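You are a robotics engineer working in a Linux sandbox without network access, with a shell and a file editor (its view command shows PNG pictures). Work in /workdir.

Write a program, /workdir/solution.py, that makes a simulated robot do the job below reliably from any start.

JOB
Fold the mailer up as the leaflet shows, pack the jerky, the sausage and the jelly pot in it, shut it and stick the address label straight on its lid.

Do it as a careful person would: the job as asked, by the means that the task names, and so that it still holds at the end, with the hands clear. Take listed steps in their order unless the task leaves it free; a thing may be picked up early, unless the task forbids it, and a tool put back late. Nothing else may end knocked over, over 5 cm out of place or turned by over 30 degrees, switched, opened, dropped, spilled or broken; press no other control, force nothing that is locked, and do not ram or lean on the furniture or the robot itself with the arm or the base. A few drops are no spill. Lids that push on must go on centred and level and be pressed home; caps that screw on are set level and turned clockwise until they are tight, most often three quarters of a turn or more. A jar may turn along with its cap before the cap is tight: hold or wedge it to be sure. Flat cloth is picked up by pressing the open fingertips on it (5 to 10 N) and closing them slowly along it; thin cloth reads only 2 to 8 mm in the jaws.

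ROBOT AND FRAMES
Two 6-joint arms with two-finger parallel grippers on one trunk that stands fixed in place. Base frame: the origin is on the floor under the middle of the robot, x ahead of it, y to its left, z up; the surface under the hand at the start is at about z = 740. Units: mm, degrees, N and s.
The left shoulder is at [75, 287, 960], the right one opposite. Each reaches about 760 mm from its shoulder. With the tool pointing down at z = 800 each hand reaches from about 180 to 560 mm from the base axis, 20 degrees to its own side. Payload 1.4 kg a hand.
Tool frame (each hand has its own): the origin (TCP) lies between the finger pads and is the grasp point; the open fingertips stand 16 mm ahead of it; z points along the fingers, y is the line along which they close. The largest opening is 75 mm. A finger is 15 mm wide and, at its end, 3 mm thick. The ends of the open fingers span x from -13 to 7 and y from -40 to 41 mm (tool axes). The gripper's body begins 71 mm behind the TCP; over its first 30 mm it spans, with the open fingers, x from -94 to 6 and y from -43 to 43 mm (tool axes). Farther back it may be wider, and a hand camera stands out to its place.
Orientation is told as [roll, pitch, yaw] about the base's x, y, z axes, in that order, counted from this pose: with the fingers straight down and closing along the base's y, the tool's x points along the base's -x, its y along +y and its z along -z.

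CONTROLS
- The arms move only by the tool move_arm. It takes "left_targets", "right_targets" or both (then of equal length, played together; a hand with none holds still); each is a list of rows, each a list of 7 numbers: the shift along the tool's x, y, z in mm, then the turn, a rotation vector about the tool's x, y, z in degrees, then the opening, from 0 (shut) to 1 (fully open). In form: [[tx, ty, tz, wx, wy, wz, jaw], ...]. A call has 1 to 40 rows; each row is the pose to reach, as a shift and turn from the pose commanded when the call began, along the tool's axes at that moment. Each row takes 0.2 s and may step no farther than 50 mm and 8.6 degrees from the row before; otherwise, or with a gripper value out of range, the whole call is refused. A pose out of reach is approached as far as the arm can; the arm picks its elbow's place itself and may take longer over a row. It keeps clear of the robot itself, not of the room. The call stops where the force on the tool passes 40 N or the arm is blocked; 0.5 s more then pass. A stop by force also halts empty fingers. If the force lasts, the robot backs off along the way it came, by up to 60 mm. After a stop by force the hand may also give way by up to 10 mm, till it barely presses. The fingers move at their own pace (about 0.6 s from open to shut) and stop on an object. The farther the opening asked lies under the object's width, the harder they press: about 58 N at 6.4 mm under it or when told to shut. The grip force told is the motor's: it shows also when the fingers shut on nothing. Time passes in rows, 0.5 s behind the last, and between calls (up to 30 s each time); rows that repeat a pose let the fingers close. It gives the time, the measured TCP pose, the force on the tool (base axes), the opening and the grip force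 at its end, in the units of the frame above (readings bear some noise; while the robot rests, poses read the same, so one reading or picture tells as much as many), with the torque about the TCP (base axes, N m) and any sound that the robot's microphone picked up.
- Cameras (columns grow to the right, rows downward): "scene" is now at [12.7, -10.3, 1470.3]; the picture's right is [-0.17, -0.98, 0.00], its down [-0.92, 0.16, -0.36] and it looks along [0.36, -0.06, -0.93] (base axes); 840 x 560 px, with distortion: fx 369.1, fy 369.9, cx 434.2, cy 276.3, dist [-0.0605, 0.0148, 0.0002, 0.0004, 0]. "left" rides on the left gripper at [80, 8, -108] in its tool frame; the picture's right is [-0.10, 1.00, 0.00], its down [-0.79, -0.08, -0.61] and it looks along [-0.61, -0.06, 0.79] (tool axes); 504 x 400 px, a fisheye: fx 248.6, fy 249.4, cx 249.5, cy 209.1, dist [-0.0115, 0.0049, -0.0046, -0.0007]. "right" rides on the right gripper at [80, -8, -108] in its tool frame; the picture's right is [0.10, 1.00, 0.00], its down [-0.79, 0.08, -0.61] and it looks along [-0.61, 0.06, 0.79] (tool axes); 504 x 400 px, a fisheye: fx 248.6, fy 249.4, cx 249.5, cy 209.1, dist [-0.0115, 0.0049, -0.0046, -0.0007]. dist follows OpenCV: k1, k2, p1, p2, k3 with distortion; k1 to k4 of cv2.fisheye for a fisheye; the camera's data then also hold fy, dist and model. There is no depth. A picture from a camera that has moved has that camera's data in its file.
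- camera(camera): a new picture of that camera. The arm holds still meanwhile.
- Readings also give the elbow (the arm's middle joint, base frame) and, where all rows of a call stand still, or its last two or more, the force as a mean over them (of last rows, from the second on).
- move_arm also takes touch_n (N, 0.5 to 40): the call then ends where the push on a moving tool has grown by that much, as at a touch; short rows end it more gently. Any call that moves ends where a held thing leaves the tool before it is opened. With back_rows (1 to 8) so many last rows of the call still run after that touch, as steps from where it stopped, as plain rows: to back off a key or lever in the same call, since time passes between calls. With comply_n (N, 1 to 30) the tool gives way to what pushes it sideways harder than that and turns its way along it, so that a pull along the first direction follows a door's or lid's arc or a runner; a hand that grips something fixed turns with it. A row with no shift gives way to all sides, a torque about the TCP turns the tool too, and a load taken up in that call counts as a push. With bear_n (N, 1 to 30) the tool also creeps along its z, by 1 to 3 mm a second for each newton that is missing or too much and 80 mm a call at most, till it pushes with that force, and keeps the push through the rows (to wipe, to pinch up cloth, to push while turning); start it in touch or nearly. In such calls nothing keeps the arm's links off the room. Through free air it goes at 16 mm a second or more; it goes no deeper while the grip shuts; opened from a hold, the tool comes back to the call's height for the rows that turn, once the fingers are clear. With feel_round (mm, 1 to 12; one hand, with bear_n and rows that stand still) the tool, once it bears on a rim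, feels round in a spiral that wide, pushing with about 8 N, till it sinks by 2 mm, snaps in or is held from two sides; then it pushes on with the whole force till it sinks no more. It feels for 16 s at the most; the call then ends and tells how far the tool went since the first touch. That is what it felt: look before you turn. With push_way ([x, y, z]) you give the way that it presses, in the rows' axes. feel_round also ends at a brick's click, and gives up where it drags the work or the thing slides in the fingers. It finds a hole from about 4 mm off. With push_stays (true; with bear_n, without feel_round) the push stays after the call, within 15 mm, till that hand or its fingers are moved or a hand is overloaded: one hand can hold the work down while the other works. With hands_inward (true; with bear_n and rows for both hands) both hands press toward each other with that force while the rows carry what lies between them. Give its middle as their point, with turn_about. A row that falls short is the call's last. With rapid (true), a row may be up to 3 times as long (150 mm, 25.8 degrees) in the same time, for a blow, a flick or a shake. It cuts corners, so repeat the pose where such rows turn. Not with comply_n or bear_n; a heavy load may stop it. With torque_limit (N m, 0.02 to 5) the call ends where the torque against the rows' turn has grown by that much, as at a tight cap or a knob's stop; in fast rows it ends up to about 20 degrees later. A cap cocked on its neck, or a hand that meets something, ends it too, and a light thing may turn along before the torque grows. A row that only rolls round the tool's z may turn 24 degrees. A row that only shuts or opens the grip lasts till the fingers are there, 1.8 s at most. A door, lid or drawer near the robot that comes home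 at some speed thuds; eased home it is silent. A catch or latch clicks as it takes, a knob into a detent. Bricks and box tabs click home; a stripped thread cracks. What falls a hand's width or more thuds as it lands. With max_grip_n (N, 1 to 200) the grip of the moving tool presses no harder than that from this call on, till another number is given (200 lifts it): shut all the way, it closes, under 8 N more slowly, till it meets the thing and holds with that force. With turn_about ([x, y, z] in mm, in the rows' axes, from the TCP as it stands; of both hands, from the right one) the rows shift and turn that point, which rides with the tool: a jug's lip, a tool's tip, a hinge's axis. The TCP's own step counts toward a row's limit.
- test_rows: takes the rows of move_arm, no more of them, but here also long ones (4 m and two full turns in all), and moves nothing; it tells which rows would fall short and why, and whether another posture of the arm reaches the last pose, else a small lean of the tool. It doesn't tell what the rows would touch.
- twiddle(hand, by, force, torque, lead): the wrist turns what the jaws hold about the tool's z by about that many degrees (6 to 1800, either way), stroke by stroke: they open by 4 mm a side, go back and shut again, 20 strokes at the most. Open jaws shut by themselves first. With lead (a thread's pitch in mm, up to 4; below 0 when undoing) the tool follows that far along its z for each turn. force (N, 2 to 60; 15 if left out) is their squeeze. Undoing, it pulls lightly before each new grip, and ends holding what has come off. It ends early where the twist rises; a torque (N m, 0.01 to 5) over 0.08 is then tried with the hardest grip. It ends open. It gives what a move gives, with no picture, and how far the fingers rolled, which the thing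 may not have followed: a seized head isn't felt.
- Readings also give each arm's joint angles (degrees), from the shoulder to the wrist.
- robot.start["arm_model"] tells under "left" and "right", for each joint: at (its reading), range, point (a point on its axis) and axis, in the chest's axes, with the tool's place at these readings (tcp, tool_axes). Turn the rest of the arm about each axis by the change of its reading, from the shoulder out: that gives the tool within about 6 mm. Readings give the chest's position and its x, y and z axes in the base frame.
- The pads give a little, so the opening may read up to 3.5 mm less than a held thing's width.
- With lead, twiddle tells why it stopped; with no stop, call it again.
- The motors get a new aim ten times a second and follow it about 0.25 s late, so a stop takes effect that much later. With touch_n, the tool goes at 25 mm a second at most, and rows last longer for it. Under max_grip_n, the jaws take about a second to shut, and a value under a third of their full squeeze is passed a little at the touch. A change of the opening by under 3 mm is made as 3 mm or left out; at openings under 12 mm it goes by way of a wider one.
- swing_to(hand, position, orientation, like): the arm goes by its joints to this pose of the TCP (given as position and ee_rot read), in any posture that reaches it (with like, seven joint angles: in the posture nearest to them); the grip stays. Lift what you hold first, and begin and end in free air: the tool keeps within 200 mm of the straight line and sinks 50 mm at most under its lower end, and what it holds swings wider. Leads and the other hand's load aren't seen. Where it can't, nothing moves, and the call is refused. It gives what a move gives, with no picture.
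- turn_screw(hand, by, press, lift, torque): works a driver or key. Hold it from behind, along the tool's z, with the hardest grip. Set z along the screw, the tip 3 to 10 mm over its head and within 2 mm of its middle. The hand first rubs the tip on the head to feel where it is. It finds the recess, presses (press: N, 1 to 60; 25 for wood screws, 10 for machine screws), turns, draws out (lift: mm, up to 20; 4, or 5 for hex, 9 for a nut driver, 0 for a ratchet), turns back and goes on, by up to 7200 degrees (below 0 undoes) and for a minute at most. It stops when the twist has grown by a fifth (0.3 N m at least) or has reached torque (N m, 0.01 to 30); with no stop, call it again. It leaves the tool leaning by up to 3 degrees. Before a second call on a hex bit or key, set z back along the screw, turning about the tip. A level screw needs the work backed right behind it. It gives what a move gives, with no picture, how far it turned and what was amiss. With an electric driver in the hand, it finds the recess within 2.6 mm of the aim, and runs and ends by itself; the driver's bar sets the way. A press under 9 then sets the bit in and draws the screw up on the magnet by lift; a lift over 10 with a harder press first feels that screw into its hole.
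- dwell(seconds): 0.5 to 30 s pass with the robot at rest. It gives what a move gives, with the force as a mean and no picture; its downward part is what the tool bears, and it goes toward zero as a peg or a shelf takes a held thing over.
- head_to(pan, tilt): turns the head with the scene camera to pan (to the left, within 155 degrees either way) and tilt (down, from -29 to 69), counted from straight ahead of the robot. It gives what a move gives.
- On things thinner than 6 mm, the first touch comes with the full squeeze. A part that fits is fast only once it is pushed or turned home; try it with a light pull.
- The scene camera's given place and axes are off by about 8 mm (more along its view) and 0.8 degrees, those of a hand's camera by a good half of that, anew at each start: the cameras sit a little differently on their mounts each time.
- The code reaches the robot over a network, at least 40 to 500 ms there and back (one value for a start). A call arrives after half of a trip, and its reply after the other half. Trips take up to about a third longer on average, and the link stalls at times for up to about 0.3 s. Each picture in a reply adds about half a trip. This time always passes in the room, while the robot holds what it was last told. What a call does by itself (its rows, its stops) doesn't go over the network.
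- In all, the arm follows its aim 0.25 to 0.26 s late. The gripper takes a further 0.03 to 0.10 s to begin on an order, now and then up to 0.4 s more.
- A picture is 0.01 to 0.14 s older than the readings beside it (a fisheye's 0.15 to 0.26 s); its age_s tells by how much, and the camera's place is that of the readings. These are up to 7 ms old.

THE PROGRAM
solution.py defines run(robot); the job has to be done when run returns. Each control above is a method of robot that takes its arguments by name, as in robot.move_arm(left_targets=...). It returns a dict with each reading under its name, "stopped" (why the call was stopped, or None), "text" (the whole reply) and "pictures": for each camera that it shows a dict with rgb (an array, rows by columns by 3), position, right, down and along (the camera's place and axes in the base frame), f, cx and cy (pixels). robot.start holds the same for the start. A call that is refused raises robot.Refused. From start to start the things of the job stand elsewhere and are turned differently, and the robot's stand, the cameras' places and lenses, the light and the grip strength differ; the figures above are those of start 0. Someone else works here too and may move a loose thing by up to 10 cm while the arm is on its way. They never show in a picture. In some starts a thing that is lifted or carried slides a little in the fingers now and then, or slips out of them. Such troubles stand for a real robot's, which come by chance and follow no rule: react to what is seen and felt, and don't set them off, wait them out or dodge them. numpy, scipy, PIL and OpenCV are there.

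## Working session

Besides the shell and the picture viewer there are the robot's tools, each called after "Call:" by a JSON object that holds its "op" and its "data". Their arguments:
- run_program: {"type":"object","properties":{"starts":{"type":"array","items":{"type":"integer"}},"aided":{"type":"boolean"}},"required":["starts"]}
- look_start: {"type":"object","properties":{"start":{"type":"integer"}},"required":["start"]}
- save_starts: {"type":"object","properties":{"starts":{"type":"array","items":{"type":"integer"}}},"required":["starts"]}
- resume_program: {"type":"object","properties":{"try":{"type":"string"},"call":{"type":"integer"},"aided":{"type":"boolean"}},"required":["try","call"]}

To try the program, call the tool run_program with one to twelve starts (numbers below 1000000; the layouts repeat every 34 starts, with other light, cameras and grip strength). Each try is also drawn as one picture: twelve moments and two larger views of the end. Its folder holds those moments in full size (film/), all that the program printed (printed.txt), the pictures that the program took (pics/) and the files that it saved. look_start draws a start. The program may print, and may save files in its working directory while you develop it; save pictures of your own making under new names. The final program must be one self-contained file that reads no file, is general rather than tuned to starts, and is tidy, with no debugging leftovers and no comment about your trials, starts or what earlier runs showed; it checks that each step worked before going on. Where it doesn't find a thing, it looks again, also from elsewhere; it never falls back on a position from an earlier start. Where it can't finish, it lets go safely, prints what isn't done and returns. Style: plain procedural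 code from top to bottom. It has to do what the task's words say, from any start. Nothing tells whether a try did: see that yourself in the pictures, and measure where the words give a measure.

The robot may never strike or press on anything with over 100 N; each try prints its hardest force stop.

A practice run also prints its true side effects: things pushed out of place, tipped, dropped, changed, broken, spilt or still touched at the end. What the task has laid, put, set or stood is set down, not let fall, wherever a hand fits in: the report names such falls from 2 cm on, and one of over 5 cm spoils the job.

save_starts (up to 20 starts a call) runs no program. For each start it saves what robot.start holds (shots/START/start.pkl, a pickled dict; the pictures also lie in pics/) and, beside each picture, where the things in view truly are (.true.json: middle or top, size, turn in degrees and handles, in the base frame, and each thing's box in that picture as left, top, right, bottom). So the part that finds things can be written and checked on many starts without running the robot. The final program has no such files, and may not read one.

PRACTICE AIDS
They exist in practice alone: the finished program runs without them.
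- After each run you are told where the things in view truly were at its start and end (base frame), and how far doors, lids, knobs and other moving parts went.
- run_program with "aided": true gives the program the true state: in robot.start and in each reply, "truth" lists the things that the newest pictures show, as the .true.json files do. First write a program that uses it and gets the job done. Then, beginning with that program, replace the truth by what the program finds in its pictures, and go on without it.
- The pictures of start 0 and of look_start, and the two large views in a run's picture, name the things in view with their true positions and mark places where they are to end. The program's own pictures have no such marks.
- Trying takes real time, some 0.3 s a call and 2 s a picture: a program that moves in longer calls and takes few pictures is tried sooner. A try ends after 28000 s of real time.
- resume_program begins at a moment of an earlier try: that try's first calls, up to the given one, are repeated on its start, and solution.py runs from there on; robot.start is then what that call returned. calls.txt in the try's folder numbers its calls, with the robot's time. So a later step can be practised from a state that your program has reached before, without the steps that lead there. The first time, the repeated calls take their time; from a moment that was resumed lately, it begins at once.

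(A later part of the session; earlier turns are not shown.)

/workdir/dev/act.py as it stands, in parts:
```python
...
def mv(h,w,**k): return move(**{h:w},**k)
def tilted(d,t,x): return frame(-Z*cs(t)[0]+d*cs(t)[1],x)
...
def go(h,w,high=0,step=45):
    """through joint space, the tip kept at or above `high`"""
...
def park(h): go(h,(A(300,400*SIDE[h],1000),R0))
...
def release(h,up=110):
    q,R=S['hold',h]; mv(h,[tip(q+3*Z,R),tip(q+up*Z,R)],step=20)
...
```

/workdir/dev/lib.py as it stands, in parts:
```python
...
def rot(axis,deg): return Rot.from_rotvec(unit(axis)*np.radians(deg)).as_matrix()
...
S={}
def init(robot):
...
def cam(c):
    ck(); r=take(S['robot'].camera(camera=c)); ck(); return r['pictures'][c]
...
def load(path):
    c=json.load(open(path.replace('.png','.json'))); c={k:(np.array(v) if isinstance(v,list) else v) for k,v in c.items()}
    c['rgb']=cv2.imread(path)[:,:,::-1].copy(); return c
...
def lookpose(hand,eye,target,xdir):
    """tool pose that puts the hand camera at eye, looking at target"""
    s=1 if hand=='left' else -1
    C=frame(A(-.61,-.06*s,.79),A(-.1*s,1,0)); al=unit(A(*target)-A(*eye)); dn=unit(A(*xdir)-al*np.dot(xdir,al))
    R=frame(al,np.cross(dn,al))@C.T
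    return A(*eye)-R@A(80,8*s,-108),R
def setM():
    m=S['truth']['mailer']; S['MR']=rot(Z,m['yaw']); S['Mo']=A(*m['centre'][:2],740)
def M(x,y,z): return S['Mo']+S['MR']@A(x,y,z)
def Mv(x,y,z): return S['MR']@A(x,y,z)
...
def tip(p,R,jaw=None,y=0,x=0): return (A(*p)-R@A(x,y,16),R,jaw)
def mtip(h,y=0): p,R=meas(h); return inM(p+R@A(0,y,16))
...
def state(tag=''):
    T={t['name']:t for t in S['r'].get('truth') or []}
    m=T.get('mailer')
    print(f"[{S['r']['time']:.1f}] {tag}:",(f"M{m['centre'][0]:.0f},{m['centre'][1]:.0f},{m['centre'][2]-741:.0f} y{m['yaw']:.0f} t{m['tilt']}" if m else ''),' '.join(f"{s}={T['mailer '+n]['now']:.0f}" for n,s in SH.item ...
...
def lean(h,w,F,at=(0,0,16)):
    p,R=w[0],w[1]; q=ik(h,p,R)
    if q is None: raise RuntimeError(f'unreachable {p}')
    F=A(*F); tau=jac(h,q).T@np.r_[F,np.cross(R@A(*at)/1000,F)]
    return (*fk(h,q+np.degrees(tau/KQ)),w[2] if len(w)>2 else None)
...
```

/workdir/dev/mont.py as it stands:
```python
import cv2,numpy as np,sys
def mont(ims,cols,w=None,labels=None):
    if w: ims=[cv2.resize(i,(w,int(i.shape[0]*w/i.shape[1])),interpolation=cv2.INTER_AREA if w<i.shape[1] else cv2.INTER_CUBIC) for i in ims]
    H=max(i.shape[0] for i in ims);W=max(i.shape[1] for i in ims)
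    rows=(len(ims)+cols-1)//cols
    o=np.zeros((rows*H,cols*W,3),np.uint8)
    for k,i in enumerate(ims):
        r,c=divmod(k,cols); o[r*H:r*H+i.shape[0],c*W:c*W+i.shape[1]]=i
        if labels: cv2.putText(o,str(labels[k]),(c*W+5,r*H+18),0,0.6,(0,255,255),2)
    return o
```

View /workdir/dev/a.png

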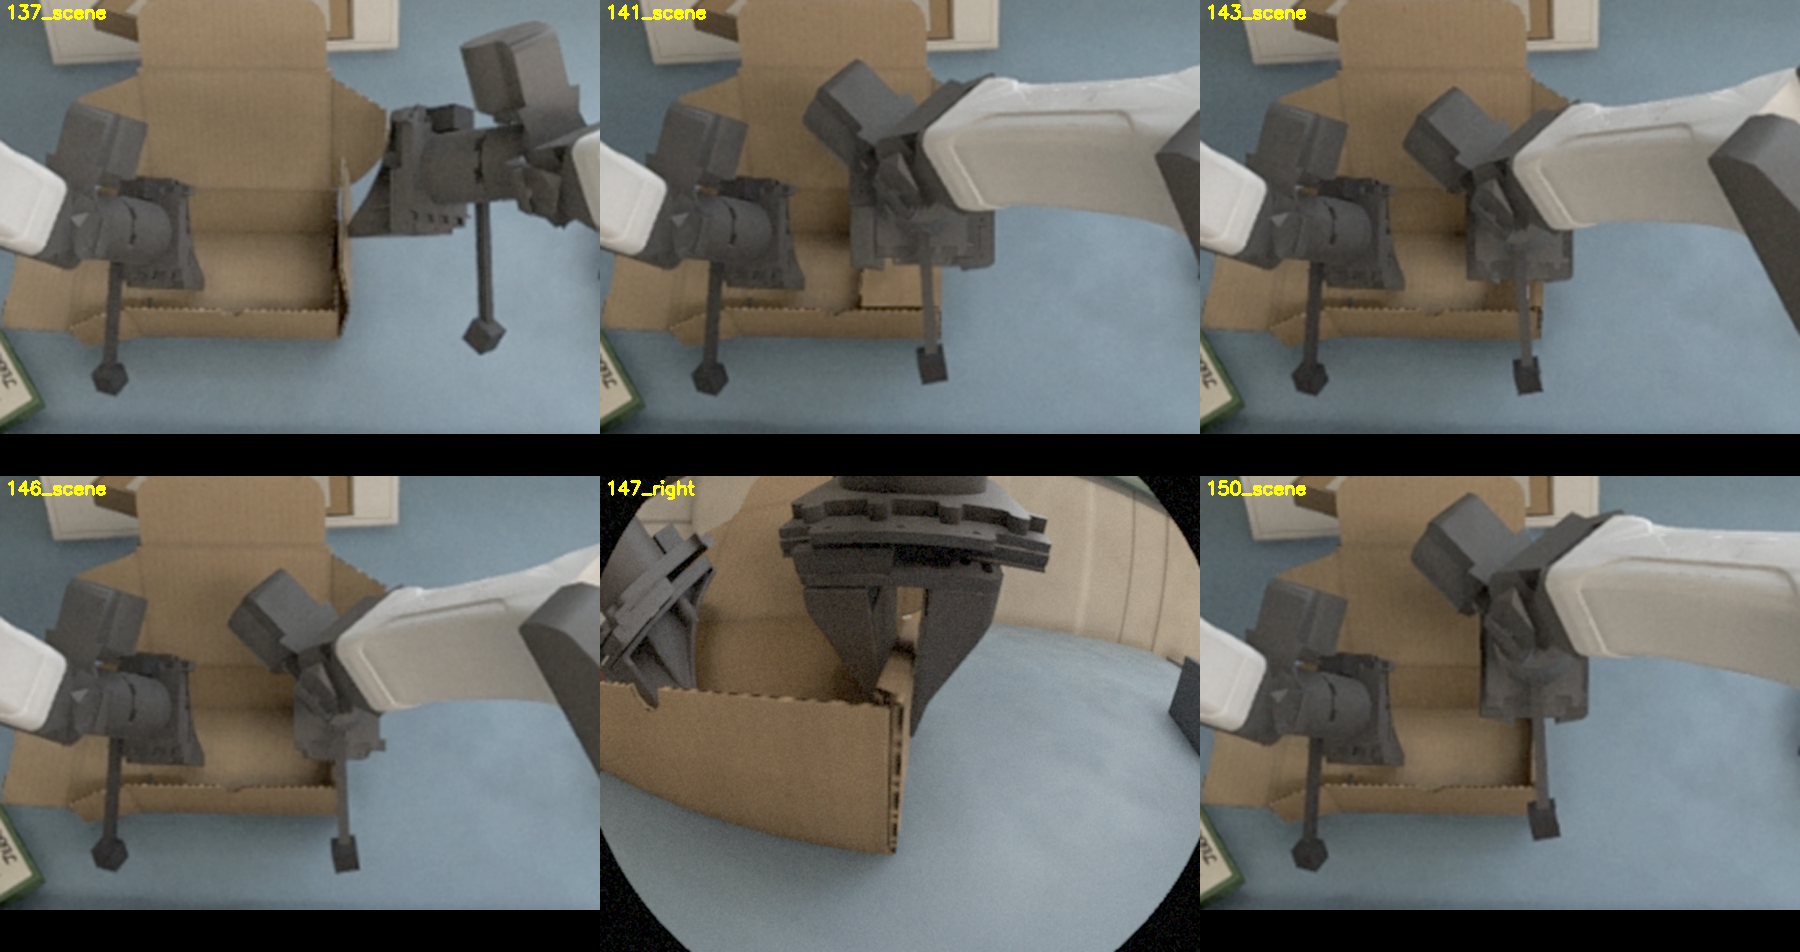

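```bash
cd /workdir && tail -3 runs/045_start4/calls.txt; cat > solution.py <<'E'
import sys; sys.path.insert(0,'/workdir/dev')
from act import *
def run(robot):
    init(robot); S['tolerant']=1
    cam('scene'); setM(); h='right'
    print([t for t in S['r']['truth'] if 'right' in t['name'] and 'wall' in t['name']])
    R=rot(Mv(1,0,0),25)@tilted(Mv(-1,0,0),0,Mv(0,-1,0))
    go(h,tip(M(97.5,-8,100),R,0)); cam(h)
    mv(h,tip(M(97.5,-8,76),R,0),step=8)
    for F in(3,6,10,15,20):
        r=mv(h,lean(h,tip(M(97.5,-8,75),R,0),-F*Z),step=6); state(f'{F} {mtip(h)}'); print(r['text'][-200:] if F==3 else '')
    cam(h)
    mv(h,tip(M(97.5,-8,110),R,0),step=10); state()
    release('left'); park('left'); 
    go(h,(*lookpose(h,M(-20,-30,190),M(95,0,10),Mv(-1,0,0)),1)); cam(h); cam('scene'); state()
E
```

```text
120 318.9 s move_arm
121 320.5 s move_arm
122 320.6 s camera
```

Call:
{"op": "resume_program", "data": {"try": "runs/045_start4", "call": 122, "aided": true}}

```text
start 4: the program crashed; ended at 340 s after 13 calls; force stops 0; side effects: none; picture: runs/046_start4/film.png
truly, at the start (base frame, mm): mailer middle [367.0, 103.0, 741.0], turned -165.0 degrees; jerky middle [301.0, 339.0, 750.0], turned 35.0 degrees; mailer inside top [368.0, 99.0, 743.0], turned -165.0 degrees; sausage middle [457.0, 437.0, 758.0], turned 39.0 degrees; jelly pot middle [333.0, 439.0, 759.0], turned 72.0 degrees; address label middle [386.0, -324.0, 815.0], turned -109.0 degrees; label feeder middle [425.0, -337.0, 777.0], turned -109.0 degrees; mailer front wall middle [343.0, 195.0, 741.0], turned to 0.0 degrees (shut 90.0, open 0.0); mailer left front ear middle [465.0, 226.0, 741.0], turned to -0.0 degrees (shut 90.0, open 0.0); mailer right front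 ear middle [223.0, 163.0, 741.0], turned to -0.0 degrees (shut 90.0, open 0.0); mailer tuck flap middle [438.0, -169.0, 741.0], turned to -0.0 degrees (shut 90.0, open 0.0); mailer right lid wing middle [304.0, -111.0, 741.0], turned to 0.0 degrees (shut 90.0, open 0.0); mailer left outer wall middle [499.0, 137.0, 741.0], turned to 0.0 degrees (shut 90.0, open 0.0); mailer right outer wall middle [236.0, 69.0, 741.0], turned to -0.0 degrees (shut 90.0, open 0.0); mailer left wall top middle [535.0, 146.0, 741.0], turned to 0.0 degrees (shut 90.0, open 0.0); mailer right wall top middle [200.0, 59.0, 741.0], turned to -0.0 degrees (shut 90.0, open 0.0)
truly, at the end (base frame, mm): mailer middle [383.0, 105.0, 741.0], turned -89.0 degrees; jerky middle [267.0, 336.0, 750.0], turned 38.0 degrees; mailer inside top [387.0, 105.0, 743.0], turned -89.0 degrees; sausage middle [457.0, 437.0, 758.0], turned 39.0 degrees; jelly pot middle [333.0, 439.0, 759.0], turned 72.0 degrees; address label middle [387.0, -324.0, 815.0], turned -109.0 degrees; mailer right wall top middle [384.0, 7.0, 812.0], turned to 69.3 degrees (shut 90.0, open 0.0); mailer right inner wall middle [384.0, 11.0, 779.0], turned to 109.2 degrees (shut 90.0, open 0.0); mailer right front ear middle [349.0, 7.0, 776.0], turned to 89.6 degrees (shut 90.0, open 0.0); mailer right outer wall middle [384.0, 4.0, 776.0], turned to 89.9 degrees (shut 90.0, open 0.0); mailer right back ear middle [422.0, 8.0, 778.0], turned to 89.6 degrees (shut 90.0, open 0.0); mailer right lid wing middle [475.0, -6.0, 868.0], turned to 29.9 degrees (shut 90.0, open 0.0); mailer front wall middle [320.0, 104.0, 776.0], turned to 87.5 degrees (shut 90.0, open 0.0); mailer back wall middle [449.0, 106.0, 776.0], turned to 83.1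 degrees (shut 90.0, open 0.0); mailer lid middle [484.0, 106.0, 861.0], turned to -24.6 degrees (shut 90.0, open 0.0); mailer tuck flap middle [532.0, 107.0, 938.0], turned to -1.3 degrees (shut 90.0, open 0.0)
truly, parts that move: mailer front wall turns from 90 (shut) to 0 (open) degrees: 0 at the start, 0 to 92.2 on the way, 87.5 at the end; mailer left front ear turns from 90 (shut) to 0 (open) degrees: -0 at the start, -13.3 to -0 on the way, -13.3 at the end; mailer right front ear turns from 90 (shut) to 0 (open) degrees: -0 at the start, -13.3 to 154.3 on the way, 89.6 at the end; mailer tuck flap turns from 90 (shut) to 0 (open) degrees: -0 at the start, -1.4 to 4.9 on the way, -1.3 at the end; mailer right lid wing turns from 90 (shut) to 0 (open) degrees: 0 at the start, 0 to 56.2 on the way, 29.9 at the end; mailer left outer wall turns from 90 (shut) to 0 (open) degrees: 0 at the start, 0 to 0.1 on the way, 0.1 at the end; mailer right outer wall turns from 90 (shut) to 0 (open) degrees: -0 at the start, -0 to 90.4 on the way, 89.9 at the end; mailer left wall top turns from 90 (shut) to 0 (open) degrees: 0 at the start, 0 to 0.1 on the way, 0.1 at the end
checkpoint 320.5_1270_1235.pkl 320.6_1270_1234.pkl
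[{'name': 'mailer right wall top', 'centre': [384.0, 7.0, 812.0], 'moves': 'turns', 'axis': [-1.0, -0.01, 0.0], 'pivot': [384.0, 4.0, 811.0], 'now': 69.3, 'shut_open': [90.0, 0.0]}, {'name': 'mailer right inner wall', 'centre': [384.0, 11.0, 779.0], 'handles': [[384.0, 12.0, 753.0]], 'moves': 'turns', 'axis': [-1.0, -0.01, 0.0], 'pivot': [384.0, 10.0, 813.0], 'now': 109.4, 'shut_open': [90.0, 0.0]}, {'name': 'mailer right outer wall', 'centre': [384.0, 4.0, 776.0], 'moves': 'turns', 'axis': [-1.0, -0.01, 0.0], 'pivot': [384.0, 4.0, 741.0], 'now': 89.9, 'shut_open': [90.0, 0.0]}]
[325.4] 3 [100.7  -7.8  75.1]: M383,105,0 y-89 t0 F=88 B=83 lfe=-13 rfe=90 lbe=-15 rbe=90 Ro=90 Rt=69 Ri=109
 joints allow a turn about the tool's z of: [70.0, -170.0]
chest position: [-0.3, -0.3, 960.0]
chest axes: [[1.0, 0.0, 0.0003], [0.0, 1.0, 0.0001], [-0.0003, -0.0001, 1.0]]
head pan, tilt: [1.0, 64.7]
[326.6] 6 [100.6  -8.4  74.6]: M383,105,0 y-89 t0 F=88 B=83 lfe=-13 rfe=90 lbe=-15 rbe=90 Ro=90 Rt=69 Ri=109

[327.9] 10 [100.8  -8.9  74.1]: M383,105,0 y-89 t0 F=88 B=83 lfe=-13 rfe=90 lbe=-15 rbe=90 Ro=90 Rt=69 Ri=109

[329.3] 15 [101.3  -9.8  73.1]: M383,105,0 y-89 t0 F=88 B=83 lfe=-13 rfe=90 lbe=-15 rbe=90 Ro=90 Rt=69 Ri=109

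[330.8] 20 [101.9 -10.8  72.3]: M383,105,0 y-89 t0 F=88 B=83 lfe=-13 rfe=90 lbe=-15 rbe=90 Ro=90 Rt=70 Ri=109

[334.0] : M383,105,0 y-89 t0 F=88 B=83 lfe=-13 rfe=90 rbe=90 Ro=90 Rt=69 Ri=109 rw=30
Traceback (most recent call last):
  File "solution.py", line 15, in run
    go(h,(*lookpose(h,M(-20,-30,190),M(95,0,10),Mv(-1,0,0)),1)); cam(h); cam('scene'); state()
    ~~^^^^^^^^^^^^^^^^^^^^^^^^^^^^^^^^^^^^^^^^^^^^^^^^^^^^^^^^^
  File "/workdir/dev/act.py", line 9, in go
    if q1 is None: raise RuntimeError('unreachable')
                   ^^^^^^^^^^^^^^^^^^^^^^^^^^^^^^^^^
RuntimeError: unreachable
```

```bash
cd /workdir && python3 dev/v.py -n 4 -k 2 -w 800 --crop 270,130,560,340
```

```text
/workdir/runs/046_start4 154s 155s 157r 164r
```

View /workdir/dev/a.png

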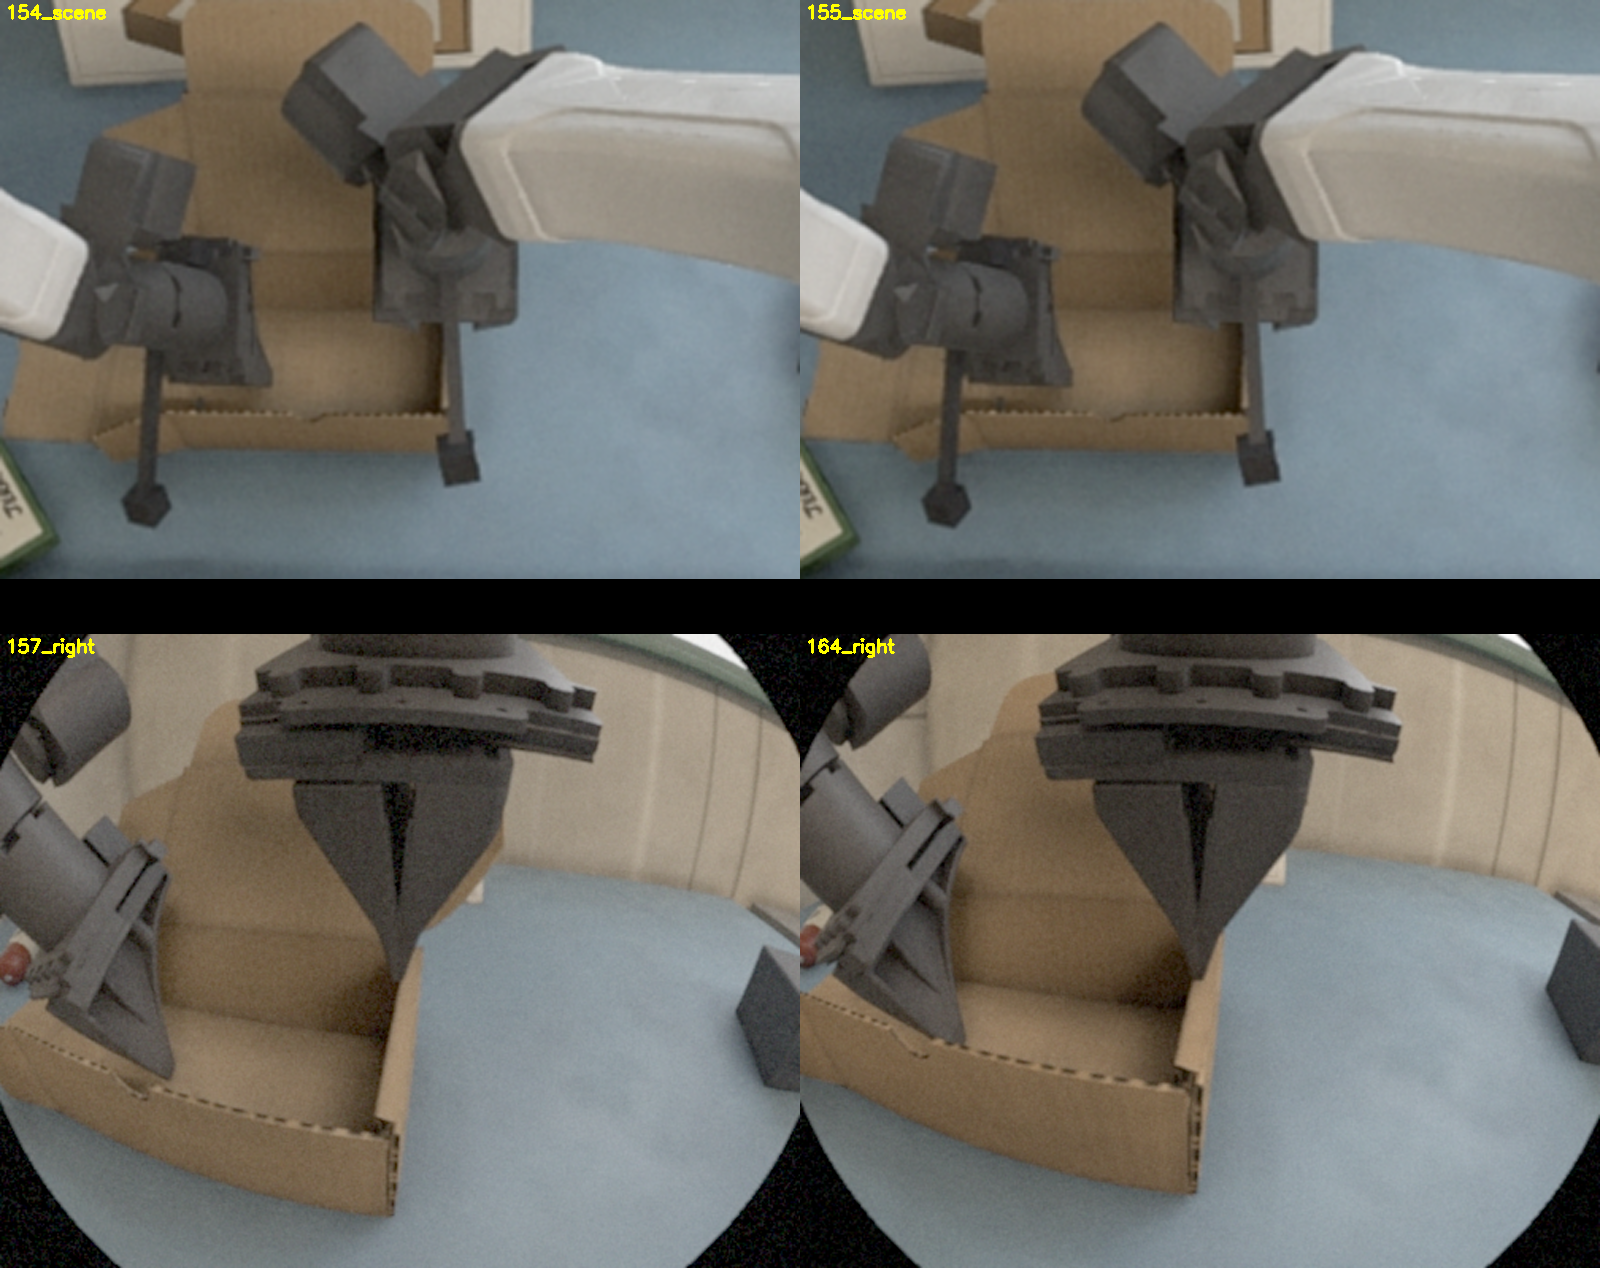

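```bash
cd /workdir && ls runs/045_start4; tail -12 runs/045_start4/calls.txt; cat > solution.py <<'E'
import sys; sys.path.insert(0,'/workdir/dev')
from act import *
def run(robot):
    init(robot); S['tolerant']=1
    h='right'; state()
    for j in(.22,.16,.12,0):
        r=mv(h,(None,None,j)); state(f'{j}'); print([l for l in r['text'].split('\n') if not any(k in l for k in('left_','joint','chest','head','elbow'))])
    print(list(r))
    mv(h,(None,None,.5)); state('open'); mv(h,(S[h][0]+Z*90,),step=20); state('up')
    release('left'); park('left'); 
    go(h,tip(M(20,0,90),tilted(Mv(1,0,0),10,Mv(-1,-.5,0)),1)); cam(h)
    mv(h,tip(M(40,0,30),tilted(Mv(1,0,0),10,Mv(-1,-.5,0)),1)); cam(h)
E
```

```text
calls.txt
film
film.png
pics
printed.txt
solution.py
111 309.7 s move_arm
112 311.6 s move_arm
113 311.7 s camera
114 313.6 s move_arm
115 313.7 s camera
116 315.2 s move_arm
117 316.6 s move_arm
118 316.7 s camera
119 316.9 s camera
120 318.9 s move_arm
121 320.5 s move_arm
122 320.6 s camera
```

Call:
{"op": "resume_program", "data": {"try": "runs/045_start4", "call": 116, "aided": true}}

```text
start 4: the program crashed; ended at 328 s after 8 calls; force stops 0; side effects: none; picture: runs/047_start4/film.png
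truly, at the start (base frame, mm): mailer middle [367.0, 103.0, 741.0], turned -165.0 degrees; jerky middle [301.0, 339.0, 750.0], turned 35.0 degrees; mailer inside top [368.0, 99.0, 743.0], turned -165.0 degrees; sausage middle [457.0, 437.0, 758.0], turned 39.0 degrees; jelly pot middle [333.0, 439.0, 759.0], turned 72.0 degrees; address label middle [386.0, -324.0, 815.0], turned -109.0 degrees; label feeder middle [425.0, -337.0, 777.0], turned -109.0 degrees; mailer front wall middle [343.0, 195.0, 741.0], turned to 0.0 degrees (shut 90.0, open 0.0); mailer left front ear middle [465.0, 226.0, 741.0], turned to -0.0 degrees (shut 90.0, open 0.0); mailer right front ear middle [223.0, 163.0, 741.0], turned to -0.0 degrees (shut 90.0, open 0.0); mailer tuck flap middle [438.0, -169.0, 741.0], turned to -0.0 degrees (shut 90.0, open 0.0); mailer right lid wing middle [304.0, -111.0, 741.0], turned to 0.0 degrees (shut 90.0, open 0.0); mailer left outer wall middle [499.0, 137.0, 741.0], turned to 0.0 degrees (shut 90.0, open 0.0); mailer right outer wall middle [236.0, 69.0, 741.0], turned to -0.0 degrees (shut 90.0, open 0.0); mailer left wall top middle [535.0, 146.0, 741.0], turned to 0.0 degrees (shut 90.0, open 0.0); mailer right wall top middle [200.0, 59.0, 741.0], turned to -0.0 degrees (shut 90.0, open 0.0)
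truly, at the end (base frame, mm): mailer middle [381.0, 101.0, 741.0], turned -89.0 degrees; jerky middle [267.0, 336.0, 750.0], turned 38.0 degrees; mailer inside top [385.0, 101.0, 743.0], turned -89.0 degrees; sausage middle [457.0, 437.0, 758.0], turned 39.0 degrees; jelly pot middle [333.0, 439.0, 759.0], turned 72.0 degrees; address label middle [387.0, -324.0, 815.0], turned -109.0 degrees; mailer right inner wall middle [382.0, -11.0, 815.0], turned to 59.7 degrees (shut 90.0, open 0.0); mailer right wall top middle [383.0, -43.0, 799.0], turned to 47.1 degrees (shut 90.0, open 0.0); mailer right front ear middle [347.0, 3.0, 776.0], turned to 89.5 degrees (shut 90.0, open 0.0); mailer right back ear middle [421.0, 3.0, 778.0], turned to 88.9 degrees (shut 90.0, open 0.0); mailer right outer wall middle [382.0, -22.0, 769.0], turned to 51.2 degrees (shut 90.0, open 0.0); mailer right lid wing middle [477.0, -10.0, 867.0], turned to 29.8 degrees (shut 90.0, open 0.0); mailer front wall middle [318.0, 100.0, 776.0], turned to 87.0 degrees (shut 90.0, open 0.0); mailer lid middle [486.0, 102.0, 859.0], turned to -25.8 degrees (shut 90.0, open 0.0); mailer back wall middle [448.0, 101.0, 776.0], turned to 81.7 degrees (shut 90.0, open 0.0); mailer tuck flap middle [538.0, 102.0, 934.0], turned to -1.3 degrees (shut 90.0, open 0.0)
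truly, parts that move: mailer front wall turns from 90 (shut) to 0 (open) degrees: 0 at the start, 0 to 92.2 on the way, 87 at the end; mailer left front ear turns from 90 (shut) to 0 (open) degrees: -0 at the start, -13.3 to -0 on the way, -13.3 at the end; mailer right front ear turns from 90 (shut) to 0 (open) degrees: -0 at the start, -13.3 to 154.3 on the way, 89.5 at the end; mailer tuck flap turns from 90 (shut) to 0 (open) degrees: -0 at the start, -1.4 to 4.9 on the way, -1.3 at the end; mailer right lid wing turns from 90 (shut) to 0 (open) degrees: 0 at the start, 0 to 56.2 on the way, 29.8 at the end; mailer left outer wall turns from 90 (shut) to 0 (open) degrees: 0 at the start, 0 to 0.4 on the way, 0.4 at the end; mailer right outer wall turns from 90 (shut) to 0 (open) degrees: -0 at the start, -0 to 90.4 on the way, 51.2 at the end; mailer left wall top turns from 90 (shut) to 0 (open) degrees: 0 at the start, 0 to 0.1 on the way, 0.1 at the end
 0.68]', 'right_moment: [0.04, -0.02, -0.04]', 'right_finger_gap: 10.2', 'right_gripper_force: 6.2', 'stopped in row 1 (right hand): the held thing left the tool; the commanded pose is now the measured one']
   * stopped in row 1 (right hand) the held thing left the tool; the commanded pose is now the measured one
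   stopped: stopped in row 1 (right hand): the held thing left the tool; the commanded pose is now the measured one
[318.4] 0.12: M384,108,1 y-90 t0 F=87 B=83 lfe=-13 rfe=90 lbe=-15 rbe=90 Ro=90 Rt=70 Ri=110
['time: 318.4', 'right_position: [371.0, 6.8, 785.5]', 'right_ee_rot: [-1.5, -25.3, 0.3]', 'right_wrist_force: [0.0, 0.3, 0.7]', 'right_mean force: [0.64, 0.56, -0.45]', 'right_moment: [0.02, -0.02, 0.04]', 'right_finger_gap: 8.2', 'right_gripper_force: 50.5', 'stopped in row 1 (right hand): the held thing left the tool; the commanded pose is now the measured one']
[319.2] 0: M384,108,1 y-90 t0 F=87 B=83 lfe=-13 rfe=90 lbe=-15 rbe=90 Ro=90 Rt=70 Ri=110
['time: 319.2', 'right_position: [370.9, 6.8, 785.5]', 'right_ee_rot: [-1.5, -25.3, 0.3]', 'right_wrist_force: [-0.4, 0.1, 0.2]', 'right_mean force: [0.26, 0.09, 0.12]', 'right_moment: [0.04, -0.04, 0.0]', 'right_finger_gap: 8.2', 'right_gripper_force: 51.3']
['stopped', 'text', 'time', 'left_position', 'left_ee_rot', 'left_wrist_force', 'left_mean force', 'left_moment', 'left_finger_gap', 'left_gripper_force', 'left_joint angles', 'left_elbow', 'right_position', 'right_ee_rot', 'right_wrist_force', 'right_mean force', 'right_moment', 'right_finger_gap', 'right_gripper_force', 'right_joint angles', 'right_elbow', "right joints allow a turn about the tool's z of", 'chest position', 'chest axes', 'head pan, tilt', 'truth', 'pictures']
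[320.3] open: M383,100,0 y-89 t0 F=87 B=83 lfe=-13 rfe=90 lbe=-15 rbe=89 Ro=88 Rt=66 Ri=86
[321.9] up: M381,101,0 y-89 t0 F=87 B=82 lfe=-13 rfe=90 rbe=89 Ro=51 Rt=47 Ri=60 rw=30
Traceback (most recent call last):
  File "solution.py", line 11, in run
    go(h,tip(M(20,0,90),tilted(Mv(1,0,0),10,Mv(-1,-.5,0)),1)); cam(h)
    ~~^^^^^^^^^^^^^^^^^^^^^^^^^^^^^^^^^^^^^^^^^^^^^^^^^^^^^^^
  File "/workdir/dev/act.py", line 9, in go
    if q1 is None: raise RuntimeError('unreachable')
                   ^^^^^^^^^^^^^^^^^^^^^^^^^^^^^^^^^
RuntimeError: unreachable
```

```bash
cd /workdir && python3 dev/v.py -n 2 -k 2 -w 900 --crop 270,130,560,340
```

```text
/workdir/runs/047_start4 Traceback (most recent call last):
  File "/workdir/dev/v.py", line 19, in <module>
    cv2.imwrite(f'/workdir/dev/{a.o}.png',mont(ims,min(a.k,len(ims)),a.w,[os.path.basename(f)[:-4] for f in fs]))
                                          ~~~~^^^^^^^^^^^^^^^^^^^^^^^^^^^^^^^^^^^^^^^^^^^^^^^^^^^^^^^^^^^^^^^^^^
  File "/workdir/dev/mont.py", line 4, in mont
    H=max(i.shape[0] for i in ims);W=max(i.shape[1] for i in ims)
ValueError: max() iterable argument is empty
```

View /workdir/dev/a.png

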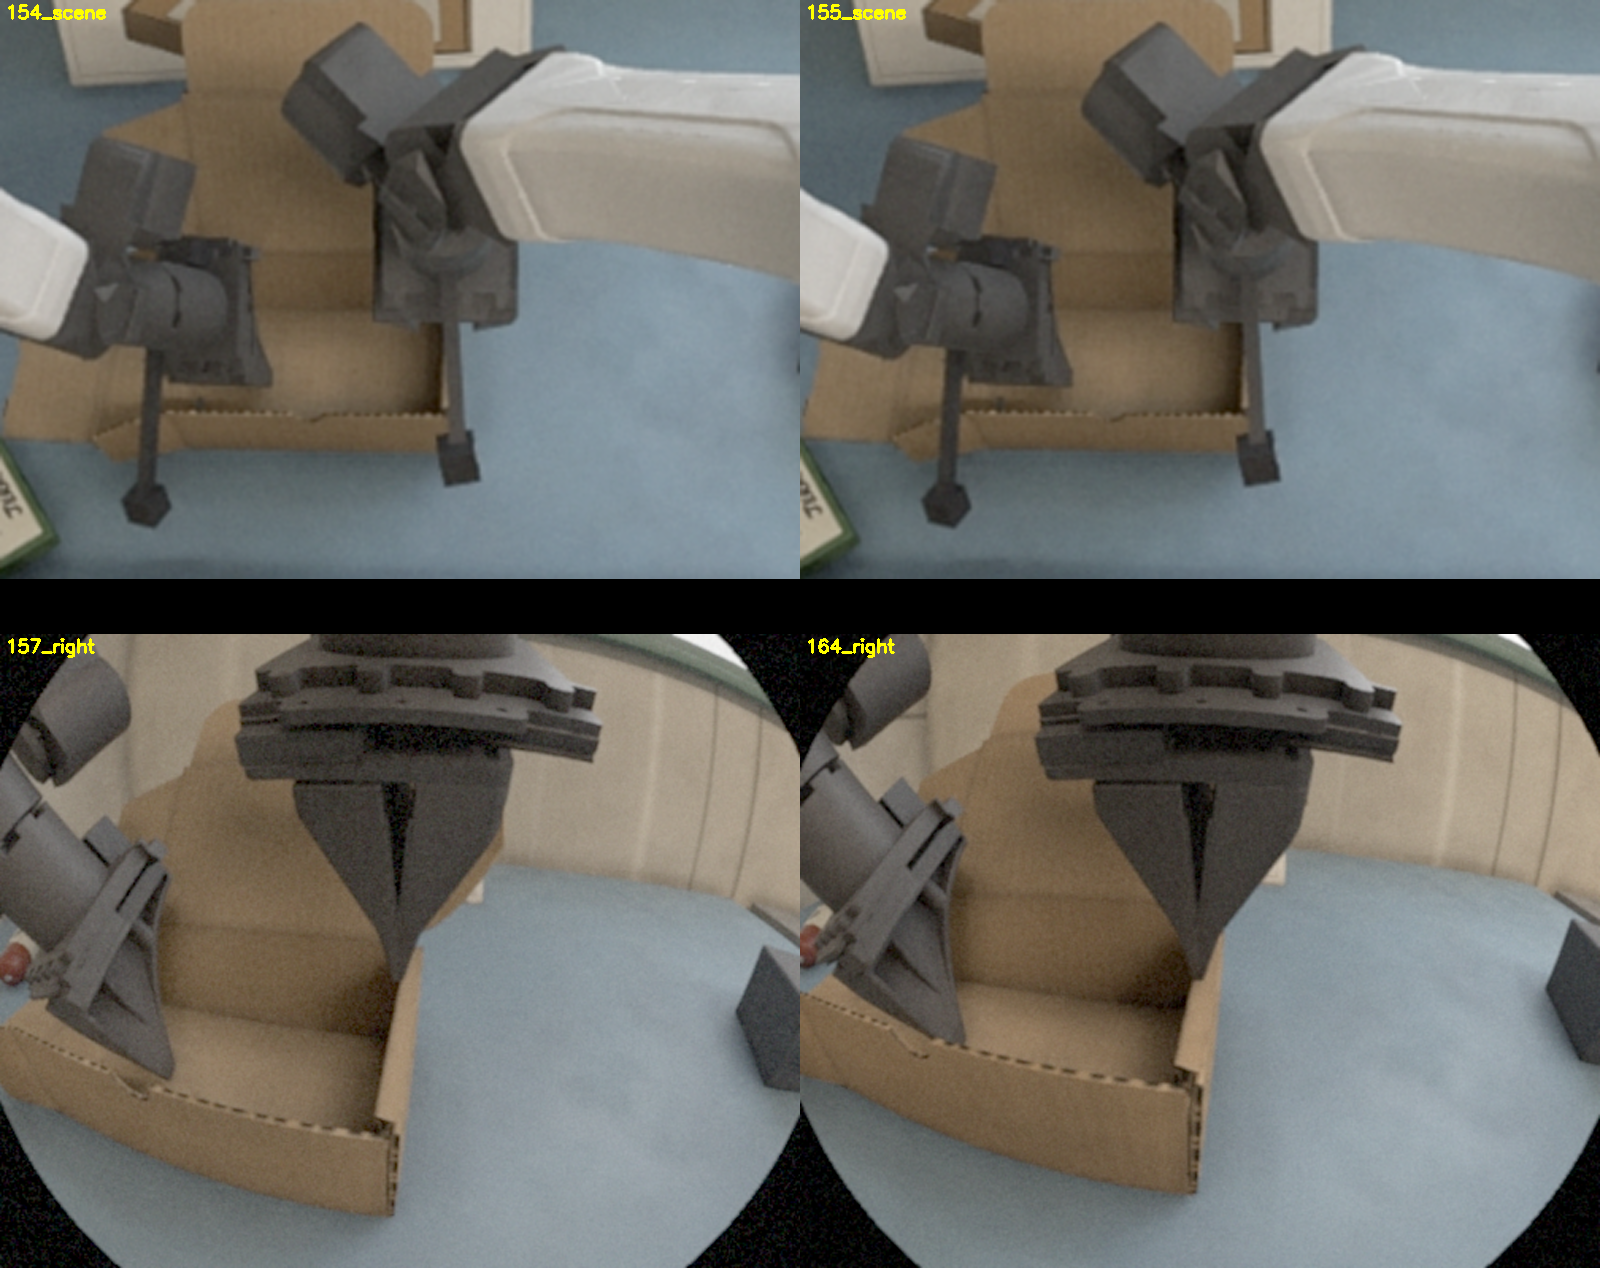

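```bash
cd /workdir && cat > solution.py <<'E'
import sys; sys.path.insert(0,'/workdir/dev')
from act import *
def run(robot):
    init(robot); S['tolerant']=1
    cam('scene'); setM(); h='right'
    release('left'); park('left')
    R=rot(Mv(1,0,0),15)@tilted(Mv(-1,0,0),0,Mv(0,-1,0))
    go(h,tip(M(98,0,100),R,0))
    mv(h,tip(M(98,0,76),R,0),step=8)
    P=lambda F:mv(h,lean(h,tip(M(98,0,75),R,0),-F*Z),step=6)
    P(5); state('5')
    s=-1; o='left'; R2=rot(Z,-20*s)@tilted(Mv(-s,0,0),60,Mv(0,-1,0))
    T=lambda x,y,z,f=0:lean(o,tip(M(x*s,y,z),R2,0,x=7),Mv(0,-f,0))
    go(o,T(190,140,110)); mv(o,[T(175,128,45),T(75,100,45)],step=20); state('behind')
    for f in(1,2,3,4):
        mv(o,T(75,63,45,f),step=8); state(f'f{f} {mtip(o)}')
    for F in(10,15,20):
        P(F); state(f'{F} {mtip(h)}')
    for f in(6,8):
        mv(o,T(75,63,45,f),step=8); state(f'f{f} {mtip(o)}')
    mv(o,[T(75,100,45),T(175,128,45),T(190,140,110)],step=20); state()
    mv(h,tip(M(97.5,-8,110),R,0),step=10); state()
    park('left')
    R=tilted(Mv(1,0,0),5,Mv(-.6,-1,0))
    go(h,tip(M(30,0,100),R,1)); cam(h)
    mv(h,tip(M(30,0,40),R,1)); cam(h)
E
```

```text
(no output)
```

Call:
{"op": "resume_program", "data": {"try": "runs/045_start4", "call": 122, "aided": true}}

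```text
start 4: the program crashed; ended at 357 s after 20 calls; force stops 0; side effects: none; picture: runs/048_start4/film.png
truly, at the start (base frame, mm): mailer middle [367.0, 103.0, 741.0], turned -165.0 degrees; jerky middle [301.0, 339.0, 750.0], turned 35.0 degrees; mailer inside top [368.0, 99.0, 743.0], turned -165.0 degrees; sausage middle [457.0, 437.0, 758.0], turned 39.0 degrees; jelly pot middle [333.0, 439.0, 759.0], turned 72.0 degrees; address label middle [386.0, -324.0, 815.0], turned -109.0 degrees; label feeder middle [425.0, -337.0, 777.0], turned -109.0 degrees; mailer front wall middle [343.0, 195.0, 741.0], turned to 0.0 degrees (shut 90.0, open 0.0); mailer left front ear middle [465.0, 226.0, 741.0], turned to -0.0 degrees (shut 90.0, open 0.0); mailer right front ear middle [223.0, 163.0, 741.0], turned to -0.0 degrees (shut 90.0, open 0.0); mailer tuck flap middle [438.0, -169.0, 741.0], turned to -0.0 degrees (shut 90.0, open 0.0); mailer right lid wing middle [304.0, -111.0, 741.0], turned to 0.0 degrees (shut 90.0, open 0.0); mailer left outer wall middle [499.0, 137.0, 741.0], turned to 0.0 degrees (shut 90.0, open 0.0); mailer right outer wall middle [236.0, 69.0, 741.0], turned to -0.0 degrees (shut 90.0, open 0.0); mailer left wall top middle [535.0, 146.0, 741.0], turned to 0.0 degrees (shut 90.0, open 0.0); mailer right wall top middle [200.0, 59.0, 741.0], turned to -0.0 degrees (shut 90.0, open 0.0)
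truly, at the end (base frame, mm): mailer middle [376.0, 98.0, 742.0], turned -88.0 degrees; jerky middle [264.0, 338.0, 750.0], turned 40.0 degrees; mailer inside top [380.0, 98.0, 743.0], turned -88.0 degrees; sausage middle [457.0, 437.0, 758.0], turned 39.0 degrees; jelly pot middle [333.0, 439.0, 759.0], turned 72.0 degrees; address label middle [387.0, -324.0, 815.0], turned -109.0 degrees; mailer right wall top middle [380.0, 1.0, 812.0], turned to 69.6 degrees (shut 90.0, open 0.0); mailer right inner wall middle [380.0, 5.0, 779.0], turned to 108.6 degrees (shut 90.0, open 0.0); mailer right outer wall middle [380.0, -3.0, 776.0], turned to 89.8 degrees (shut 90.0, open 0.0); mailer right front ear middle [345.0, -1.0, 776.0], turned to 89.6 degrees (shut 90.0, open 0.0); mailer right lid wing middle [477.0, -10.0, 866.0], turned to 29.8 degrees (shut 90.0, open 0.0); mailer front wall middle [313.0, 96.0, 776.0], turned to 87.5 degrees (shut 90.0, open 0.0); mailer back wall middle [442.0, 101.0, 776.0], turned to 83.1 degrees (shut 90.0, open 0.0); mailer lid middle [482.0, 103.0, 858.0], turned to -30.4 degrees (shut 90.0, open 0.0); mailer tuck flap middle [538.0, 105.0, 929.0], turned to -1.3 degrees (shut 90.0, open 0.0); mailer left lid wing middle [478.0, 218.0, 858.0], turned to -1.0 degrees (shut 90.0, open 0.0)
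truly, parts that move: mailer front wall turns from 90 (shut) to 0 (open) degrees: 0 at the start, 0 to 87.5 on the way, 87.5 at the end; mailer left front ear turns from 90 (shut) to 0 (open) degrees: -0 at the start, -13.3 to -0 on the way, -13.3 at the end; mailer right front ear turns from 90 (shut) to 0 (open) degrees: -0 at the start, -0 to 89.6 on the way, 89.6 at the end; mailer tuck flap turns from 90 (shut) to 0 (open) degrees: -0 at the start, -1.3 to -0 on the way, -1.3 at the end; mailer right lid wing turns from 90 (shut) to 0 (open) degrees: 0 at the start, 0 to 29.9 on the way, 29.8 at the end; mailer left outer wall turns from 90 (shut) to 0 (open) degrees: 0 at the start, 0 to 0.1 on the way, -0 at the end; mailer right outer wall turns from 90 (shut) to 0 (open) degrees: -0 at the start, -0 to 89.9 on the way, 89.8 at the end; mailer left wall top turns from 90 (shut) to 0 (open) degrees: 0 at the start, 0 to 0.1 on the way, 0.1 at the end
checkpoint 320.6_1270_1234.pkl 320.6_1270_1234.pkl
[331.2] 5: M383,105,0 y-89 t0 F=88 B=83 lfe=-13 rfe=90 Ro=90 Rt=69 Ri=109 lid=-25 rw=30
[336.7] behind: M385,103,1 y-91 t0 F=88 B=85 rfe=90 lbe=-15 Ro=90 Rt=70 Ri=109 rw=30
[338.5] f1 [-80.3  70.8  43.8]: M381,101,1 y-89 t0 B=91 rfe=90 lbe=18 Ro=90 Rt=70 Ri=109 rw=30
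[339.3] f2 [-80.   67.7  43.6]: M380,101,1 y-88 t0 B=91 rfe=90 lbe=18 Ro=90 Rt=70 Ri=109 rw=30
[340.1] f3 [-79.7  66.1  43.7]: M379,101,1 y-88 t0 B=91 rfe=90 lbe=18 Ro=90 Rt=70 Ri=109 rw=30
[341.1] f4 [-79.7  63.7  43.8]: M378,100,1 y-87 t0 B=91 rfe=90 lbe=18 Ro=90 Rt=70 Ri=109 lw=-2 rw=30
[342.6] 10 [104.4  -3.   73.7]: M378,100,1 y-87 t0 B=91 rfe=90 lbe=18 Ro=90 Rt=70 Ri=109 lw=-2 rw=30
[344.0] 15 [104.6  -3.3  73.2]: M378,100,1 y-87 t0 B=91 rfe=90 lbe=18 Ro=90 Rt=70 Ri=109 lw=-2 rw=30
[345.4] 20 [104.5  -4.3  72.4]: M378,100,1 y-87 t0 B=91 rfe=90 lbe=18 Ro=90 Rt=70 Ri=108 lw=-2 rw=30
[346.4] f6 [-79.1  62.2  43.3]: M377,100,1 y-87 t0 B=91 rfe=90 lbe=18 Ro=90 Rt=70 Ri=108 lw=-2 rw=30
[347.5] f8 [-78.6  59.1  43.3]: M376,100,1 y-87 t0 B=91 rfe=90 lbe=17 Ro=90 Rt=70 Ri=108 lw=-3 rw=30
[350.9] : M378,100,0 y-87 t0 F=88 B=83 rfe=90 lbe=2 Ro=90 Rt=70 Ri=108 lid=-30 rw=30
[353.9] : M376,98,1 y-88 t0 F=88 B=83 rfe=90 lbe=2 Ro=90 Rt=70 Ri=109 lid=-30 rw=30
Traceback (most recent call last):
  File "solution.py", line 25, in run
    go(h,tip(M(30,0,100),R,1)); cam(h)
    ~~^^^^^^^^^^^^^^^^^^^^^^^^
  File "/workdir/dev/act.py", line 9, in go
    if q1 is None: raise RuntimeError('unreachable')
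                   ^^^^^^^^^^^^^^^^^^^^^^^^^^^^^^^^^
RuntimeError: unreachable
```

```bash
cd /workdir && cat > solution.py <<'E'
import sys; sys.path.insert(0,'/workdir/dev')
from act import *
def run(robot):
    init(robot); S['tolerant']=1
    cam('scene'); setM(); h='left'
    release('left'); park('right')
    R=tilted(Mv(1,0,0),0,Mv(-1,0,0))
    go(h,tip(M(60,0,110),R,1)); cam(h)
    mv(h,tip(M(65,0,25),R,1)); cam(h); state()
    R=tilted(Mv(-1,0,0),20,Mv(-1,0,0))
    mv(h,tip(M(20,0,20),R,1)); cam(h); state()
    mv(h,tip(M(20,0,110),R,1))
    R=tilted(Mv(1,0,0),0,Mv(-1,0,0))
    mv(h,tip(M(-50,0,110),R,1));mv(h,tip(M(-50,0,12),R,1)); cam(h); state()
E
python3 - <<'E'
import json,glob,numpy as np
D={}
for f in glob.glob('/workdir/shots/*/pics/*.true.json')+glob.glob('/workdir/shots/*/*.true.json'):
    T=json.load(open(f)); T=T if isinstance(T,list) else T.get('things',T)
    T={t['name']:t for t in T}
    for n,t in T.items():
        if 'pivot' in t:
            ax=np.array(t['axis']); d=np.array(t['centre'])-t['pivot']; 
            D.setdefault(n.replace('left ','').replace('right ',''),[]).append((np.linalg.norm(np.cross(d,ax)),abs(d@ax),t['pivot'][2]))
for n,v in D.items(): print(n,len(v),np.mean(v,0).round(2))
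print(T.get('mailer'),T.get('mailer inside'))
E
```

```text
mailer outer wall 156 [3.473e+01 3.000e-01 7.410e+02]
mailer front ear 156 [ 27.76   2.03 741.02]
mailer wall top 141 [3.67e+00 4.40e-01 7.41e+02]
mailer front wall 78 [3.405e+01 2.900e-01 7.410e+02]
mailer back ear 108 [ 27.48   2.04 741.  ]
mailer inner wall 123 [3.408e+01 2.500e-01 7.410e+02]
mailer back wall 75 [3.463e+01 3.500e-01 7.410e+02]
mailer lid wing 78 [ 25.8    2.07 741.  ]
mailer lid 39 [5.997e+01 3.400e-01 7.410e+02]
mailer tuck flap 24 [3.129e+01 2.900e-01 7.410e+02]
{'name': 'mailer', 'centre': [467.0, -41.0, 741.0], 'size': [201.0, 123.0, 3.0], 'yaw': 94.0, 'tilt': 0, 'foot_top_z': [740.0, 743.0], 'box': [69, 153, 180, 236]} {'name': 'mailer inside', 'top': [463.0, -41.0, 743.0], 'size': [157.0, 96.0], 'yaw': 94.0}
```

Call:
{"op": "resume_program", "data": {"try": "runs/045_start4", "call": 122, "aided": true}}

```text
start 4: the program ran to its end; ended at 340 s after 13 calls; force stops 0; side effects: none; picture: runs/049_start4/film.png
truly, at the start (base frame, mm): mailer middle [367.0, 103.0, 741.0], turned -165.0 degrees; jerky middle [301.0, 339.0, 750.0], turned 35.0 degrees; mailer inside top [368.0, 99.0, 743.0], turned -165.0 degrees; sausage middle [457.0, 437.0, 758.0], turned 39.0 degrees; jelly pot middle [333.0, 439.0, 759.0], turned 72.0 degrees; address label middle [386.0, -324.0, 815.0], turned -109.0 degrees; label feeder middle [425.0, -337.0, 777.0], turned -109.0 degrees; mailer front wall middle [343.0, 195.0, 741.0], turned to 0.0 degrees (shut 90.0, open 0.0); mailer left front ear middle [465.0, 226.0, 741.0], turned to -0.0 degrees (shut 90.0, open 0.0); mailer right front ear middle [223.0, 163.0, 741.0], turned to -0.0 degrees (shut 90.0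, open 0.0); mailer tuck flap middle [438.0, -169.0, 741.0], turned to -0.0 degrees (shut 90.0, open 0.0); mailer right lid wing middle [304.0, -111.0, 741.0], turned to 0.0 degrees (shut 90.0, open 0.0); mailer left outer wall middle [499.0, 137.0, 741.0], turned to 0.0 degrees (shut 90.0, open 0.0); mailer right outer wall middle [236.0, 69.0, 741.0], turned to -0.0 degrees (shut 90.0, open 0.0); mailer left wall top middle [535.0, 146.0, 741.0], turned to 0.0 degrees (shut 90.0, open 0.0); mailer right wall top middle [200.0, 59.0, 741.0], turned to -0.0 degrees (shut 90.0, open 0.0)
truly, at the end (base frame, mm): mailer middle [386.0, 103.0, 741.0], turned -88.0 degrees; jerky middle [267.0, 336.0, 750.0], turned 38.0 degrees; mailer inside top [390.0, 104.0, 743.0], turned -88.0 degrees; sausage middle [457.0, 437.0, 758.0], turned 39.0 degrees; jelly pot middle [333.0, 439.0, 759.0], turned 72.0 degrees; address label middle [387.0, -324.0, 815.0], turned -109.0 degrees; mailer front wall middle [323.0, 101.0, 776.0], turned to 87.5 degrees (shut 90.0, open 0.0); mailer left outer wall middle [381.0, 239.0, 742.0], turned to 0.0 degrees (shut 90.0, open 0.0); mailer back wall middle [451.0, 106.0, 776.0], turned to 83.1 degrees (shut 90.0, open 0.0); mailer left front ear middle [312.0, 225.0, 774.0], turned to -13.3 degrees (shut 90.0, open 0.0); mailer left back ear middle [454.0, 230.0, 774.0], turned to -14.7 degrees (shut 90.0, open 0.0); mailer left wall top middle [380.0, 277.0, 742.0], turned to 0.2 degrees (shut 90.0, open 0.0); mailer right inner wall middle [389.0, 10.0, 779.0], turned to 109.0 degrees (shut 90.0, open 0.0); mailer lid middle [488.0, 107.0, 860.0], turned to -26.3 degrees (shut 90.0, open 0.0); mailer left lid wing middle [485.0, 222.0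, 861.0], turned to -0.0 degrees (shut 90.0, open 0.0); mailer left inner wall middle [379.0, 314.0, 742.0], turned to 0.2 degrees (shut 90.0, open 0.0)
truly, parts that move: mailer front wall turns from 90 (shut) to 0 (open) degrees: 0 at the start, 0 to 87.5 on the way, 87.5 at the end; mailer left front ear turns from 90 (shut) to 0 (open) degrees: -0 at the start, -13.3 to -0 on the way, -13.3 at the end; mailer right front ear turns from 90 (shut) to 0 (open) degrees: -0 at the start, -0 to 89.6 on the way, 89.6 at the end; mailer tuck flap turns from 90 (shut) to 0 (open) degrees: -0 at the start, -1.3 to -0 on the way, -1.3 at the end; mailer right lid wing turns from 90 (shut) to 0 (open) degrees: 0 at the start, 0 to 29.9 on the way, 25.1 at the end; mailer left outer wall turns from 90 (shut) to 0 (open) degrees: 0 at the start, 0 to 0.1 on the way, 0 at the end; mailer right outer wall turns from 90 (shut) to 0 (open) degrees: -0 at the start, -0 to 89.9 on the way, 89.9 at the end; mailer left wall top turns from 90 (shut) to 0 (open) degrees: 0 at the start, 0 to 0.2 on the way, 0.2 at the end
checkpoint 320.6_1270_1234.pkl 320.6_1270_1234.pkl
[333.9] : M383,104,4 y-89 t2 F=88 B=83 lfe=-13 rfe=90 rbe=90 Ro=90 Rt=69 Ri=109 lid=-25 rw=29
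[335.3] : M386,103,0 y-88 t0 F=88 B=83 lfe=-13 rfe=90 lbe=-15 Ro=90 Rt=70 Ri=109 lid=-26 rw=25
[339.3] : M386,103,0 y-88 t0 F=88 B=83 lfe=-13 lbe=-15 Ri=109 lid=-26
```

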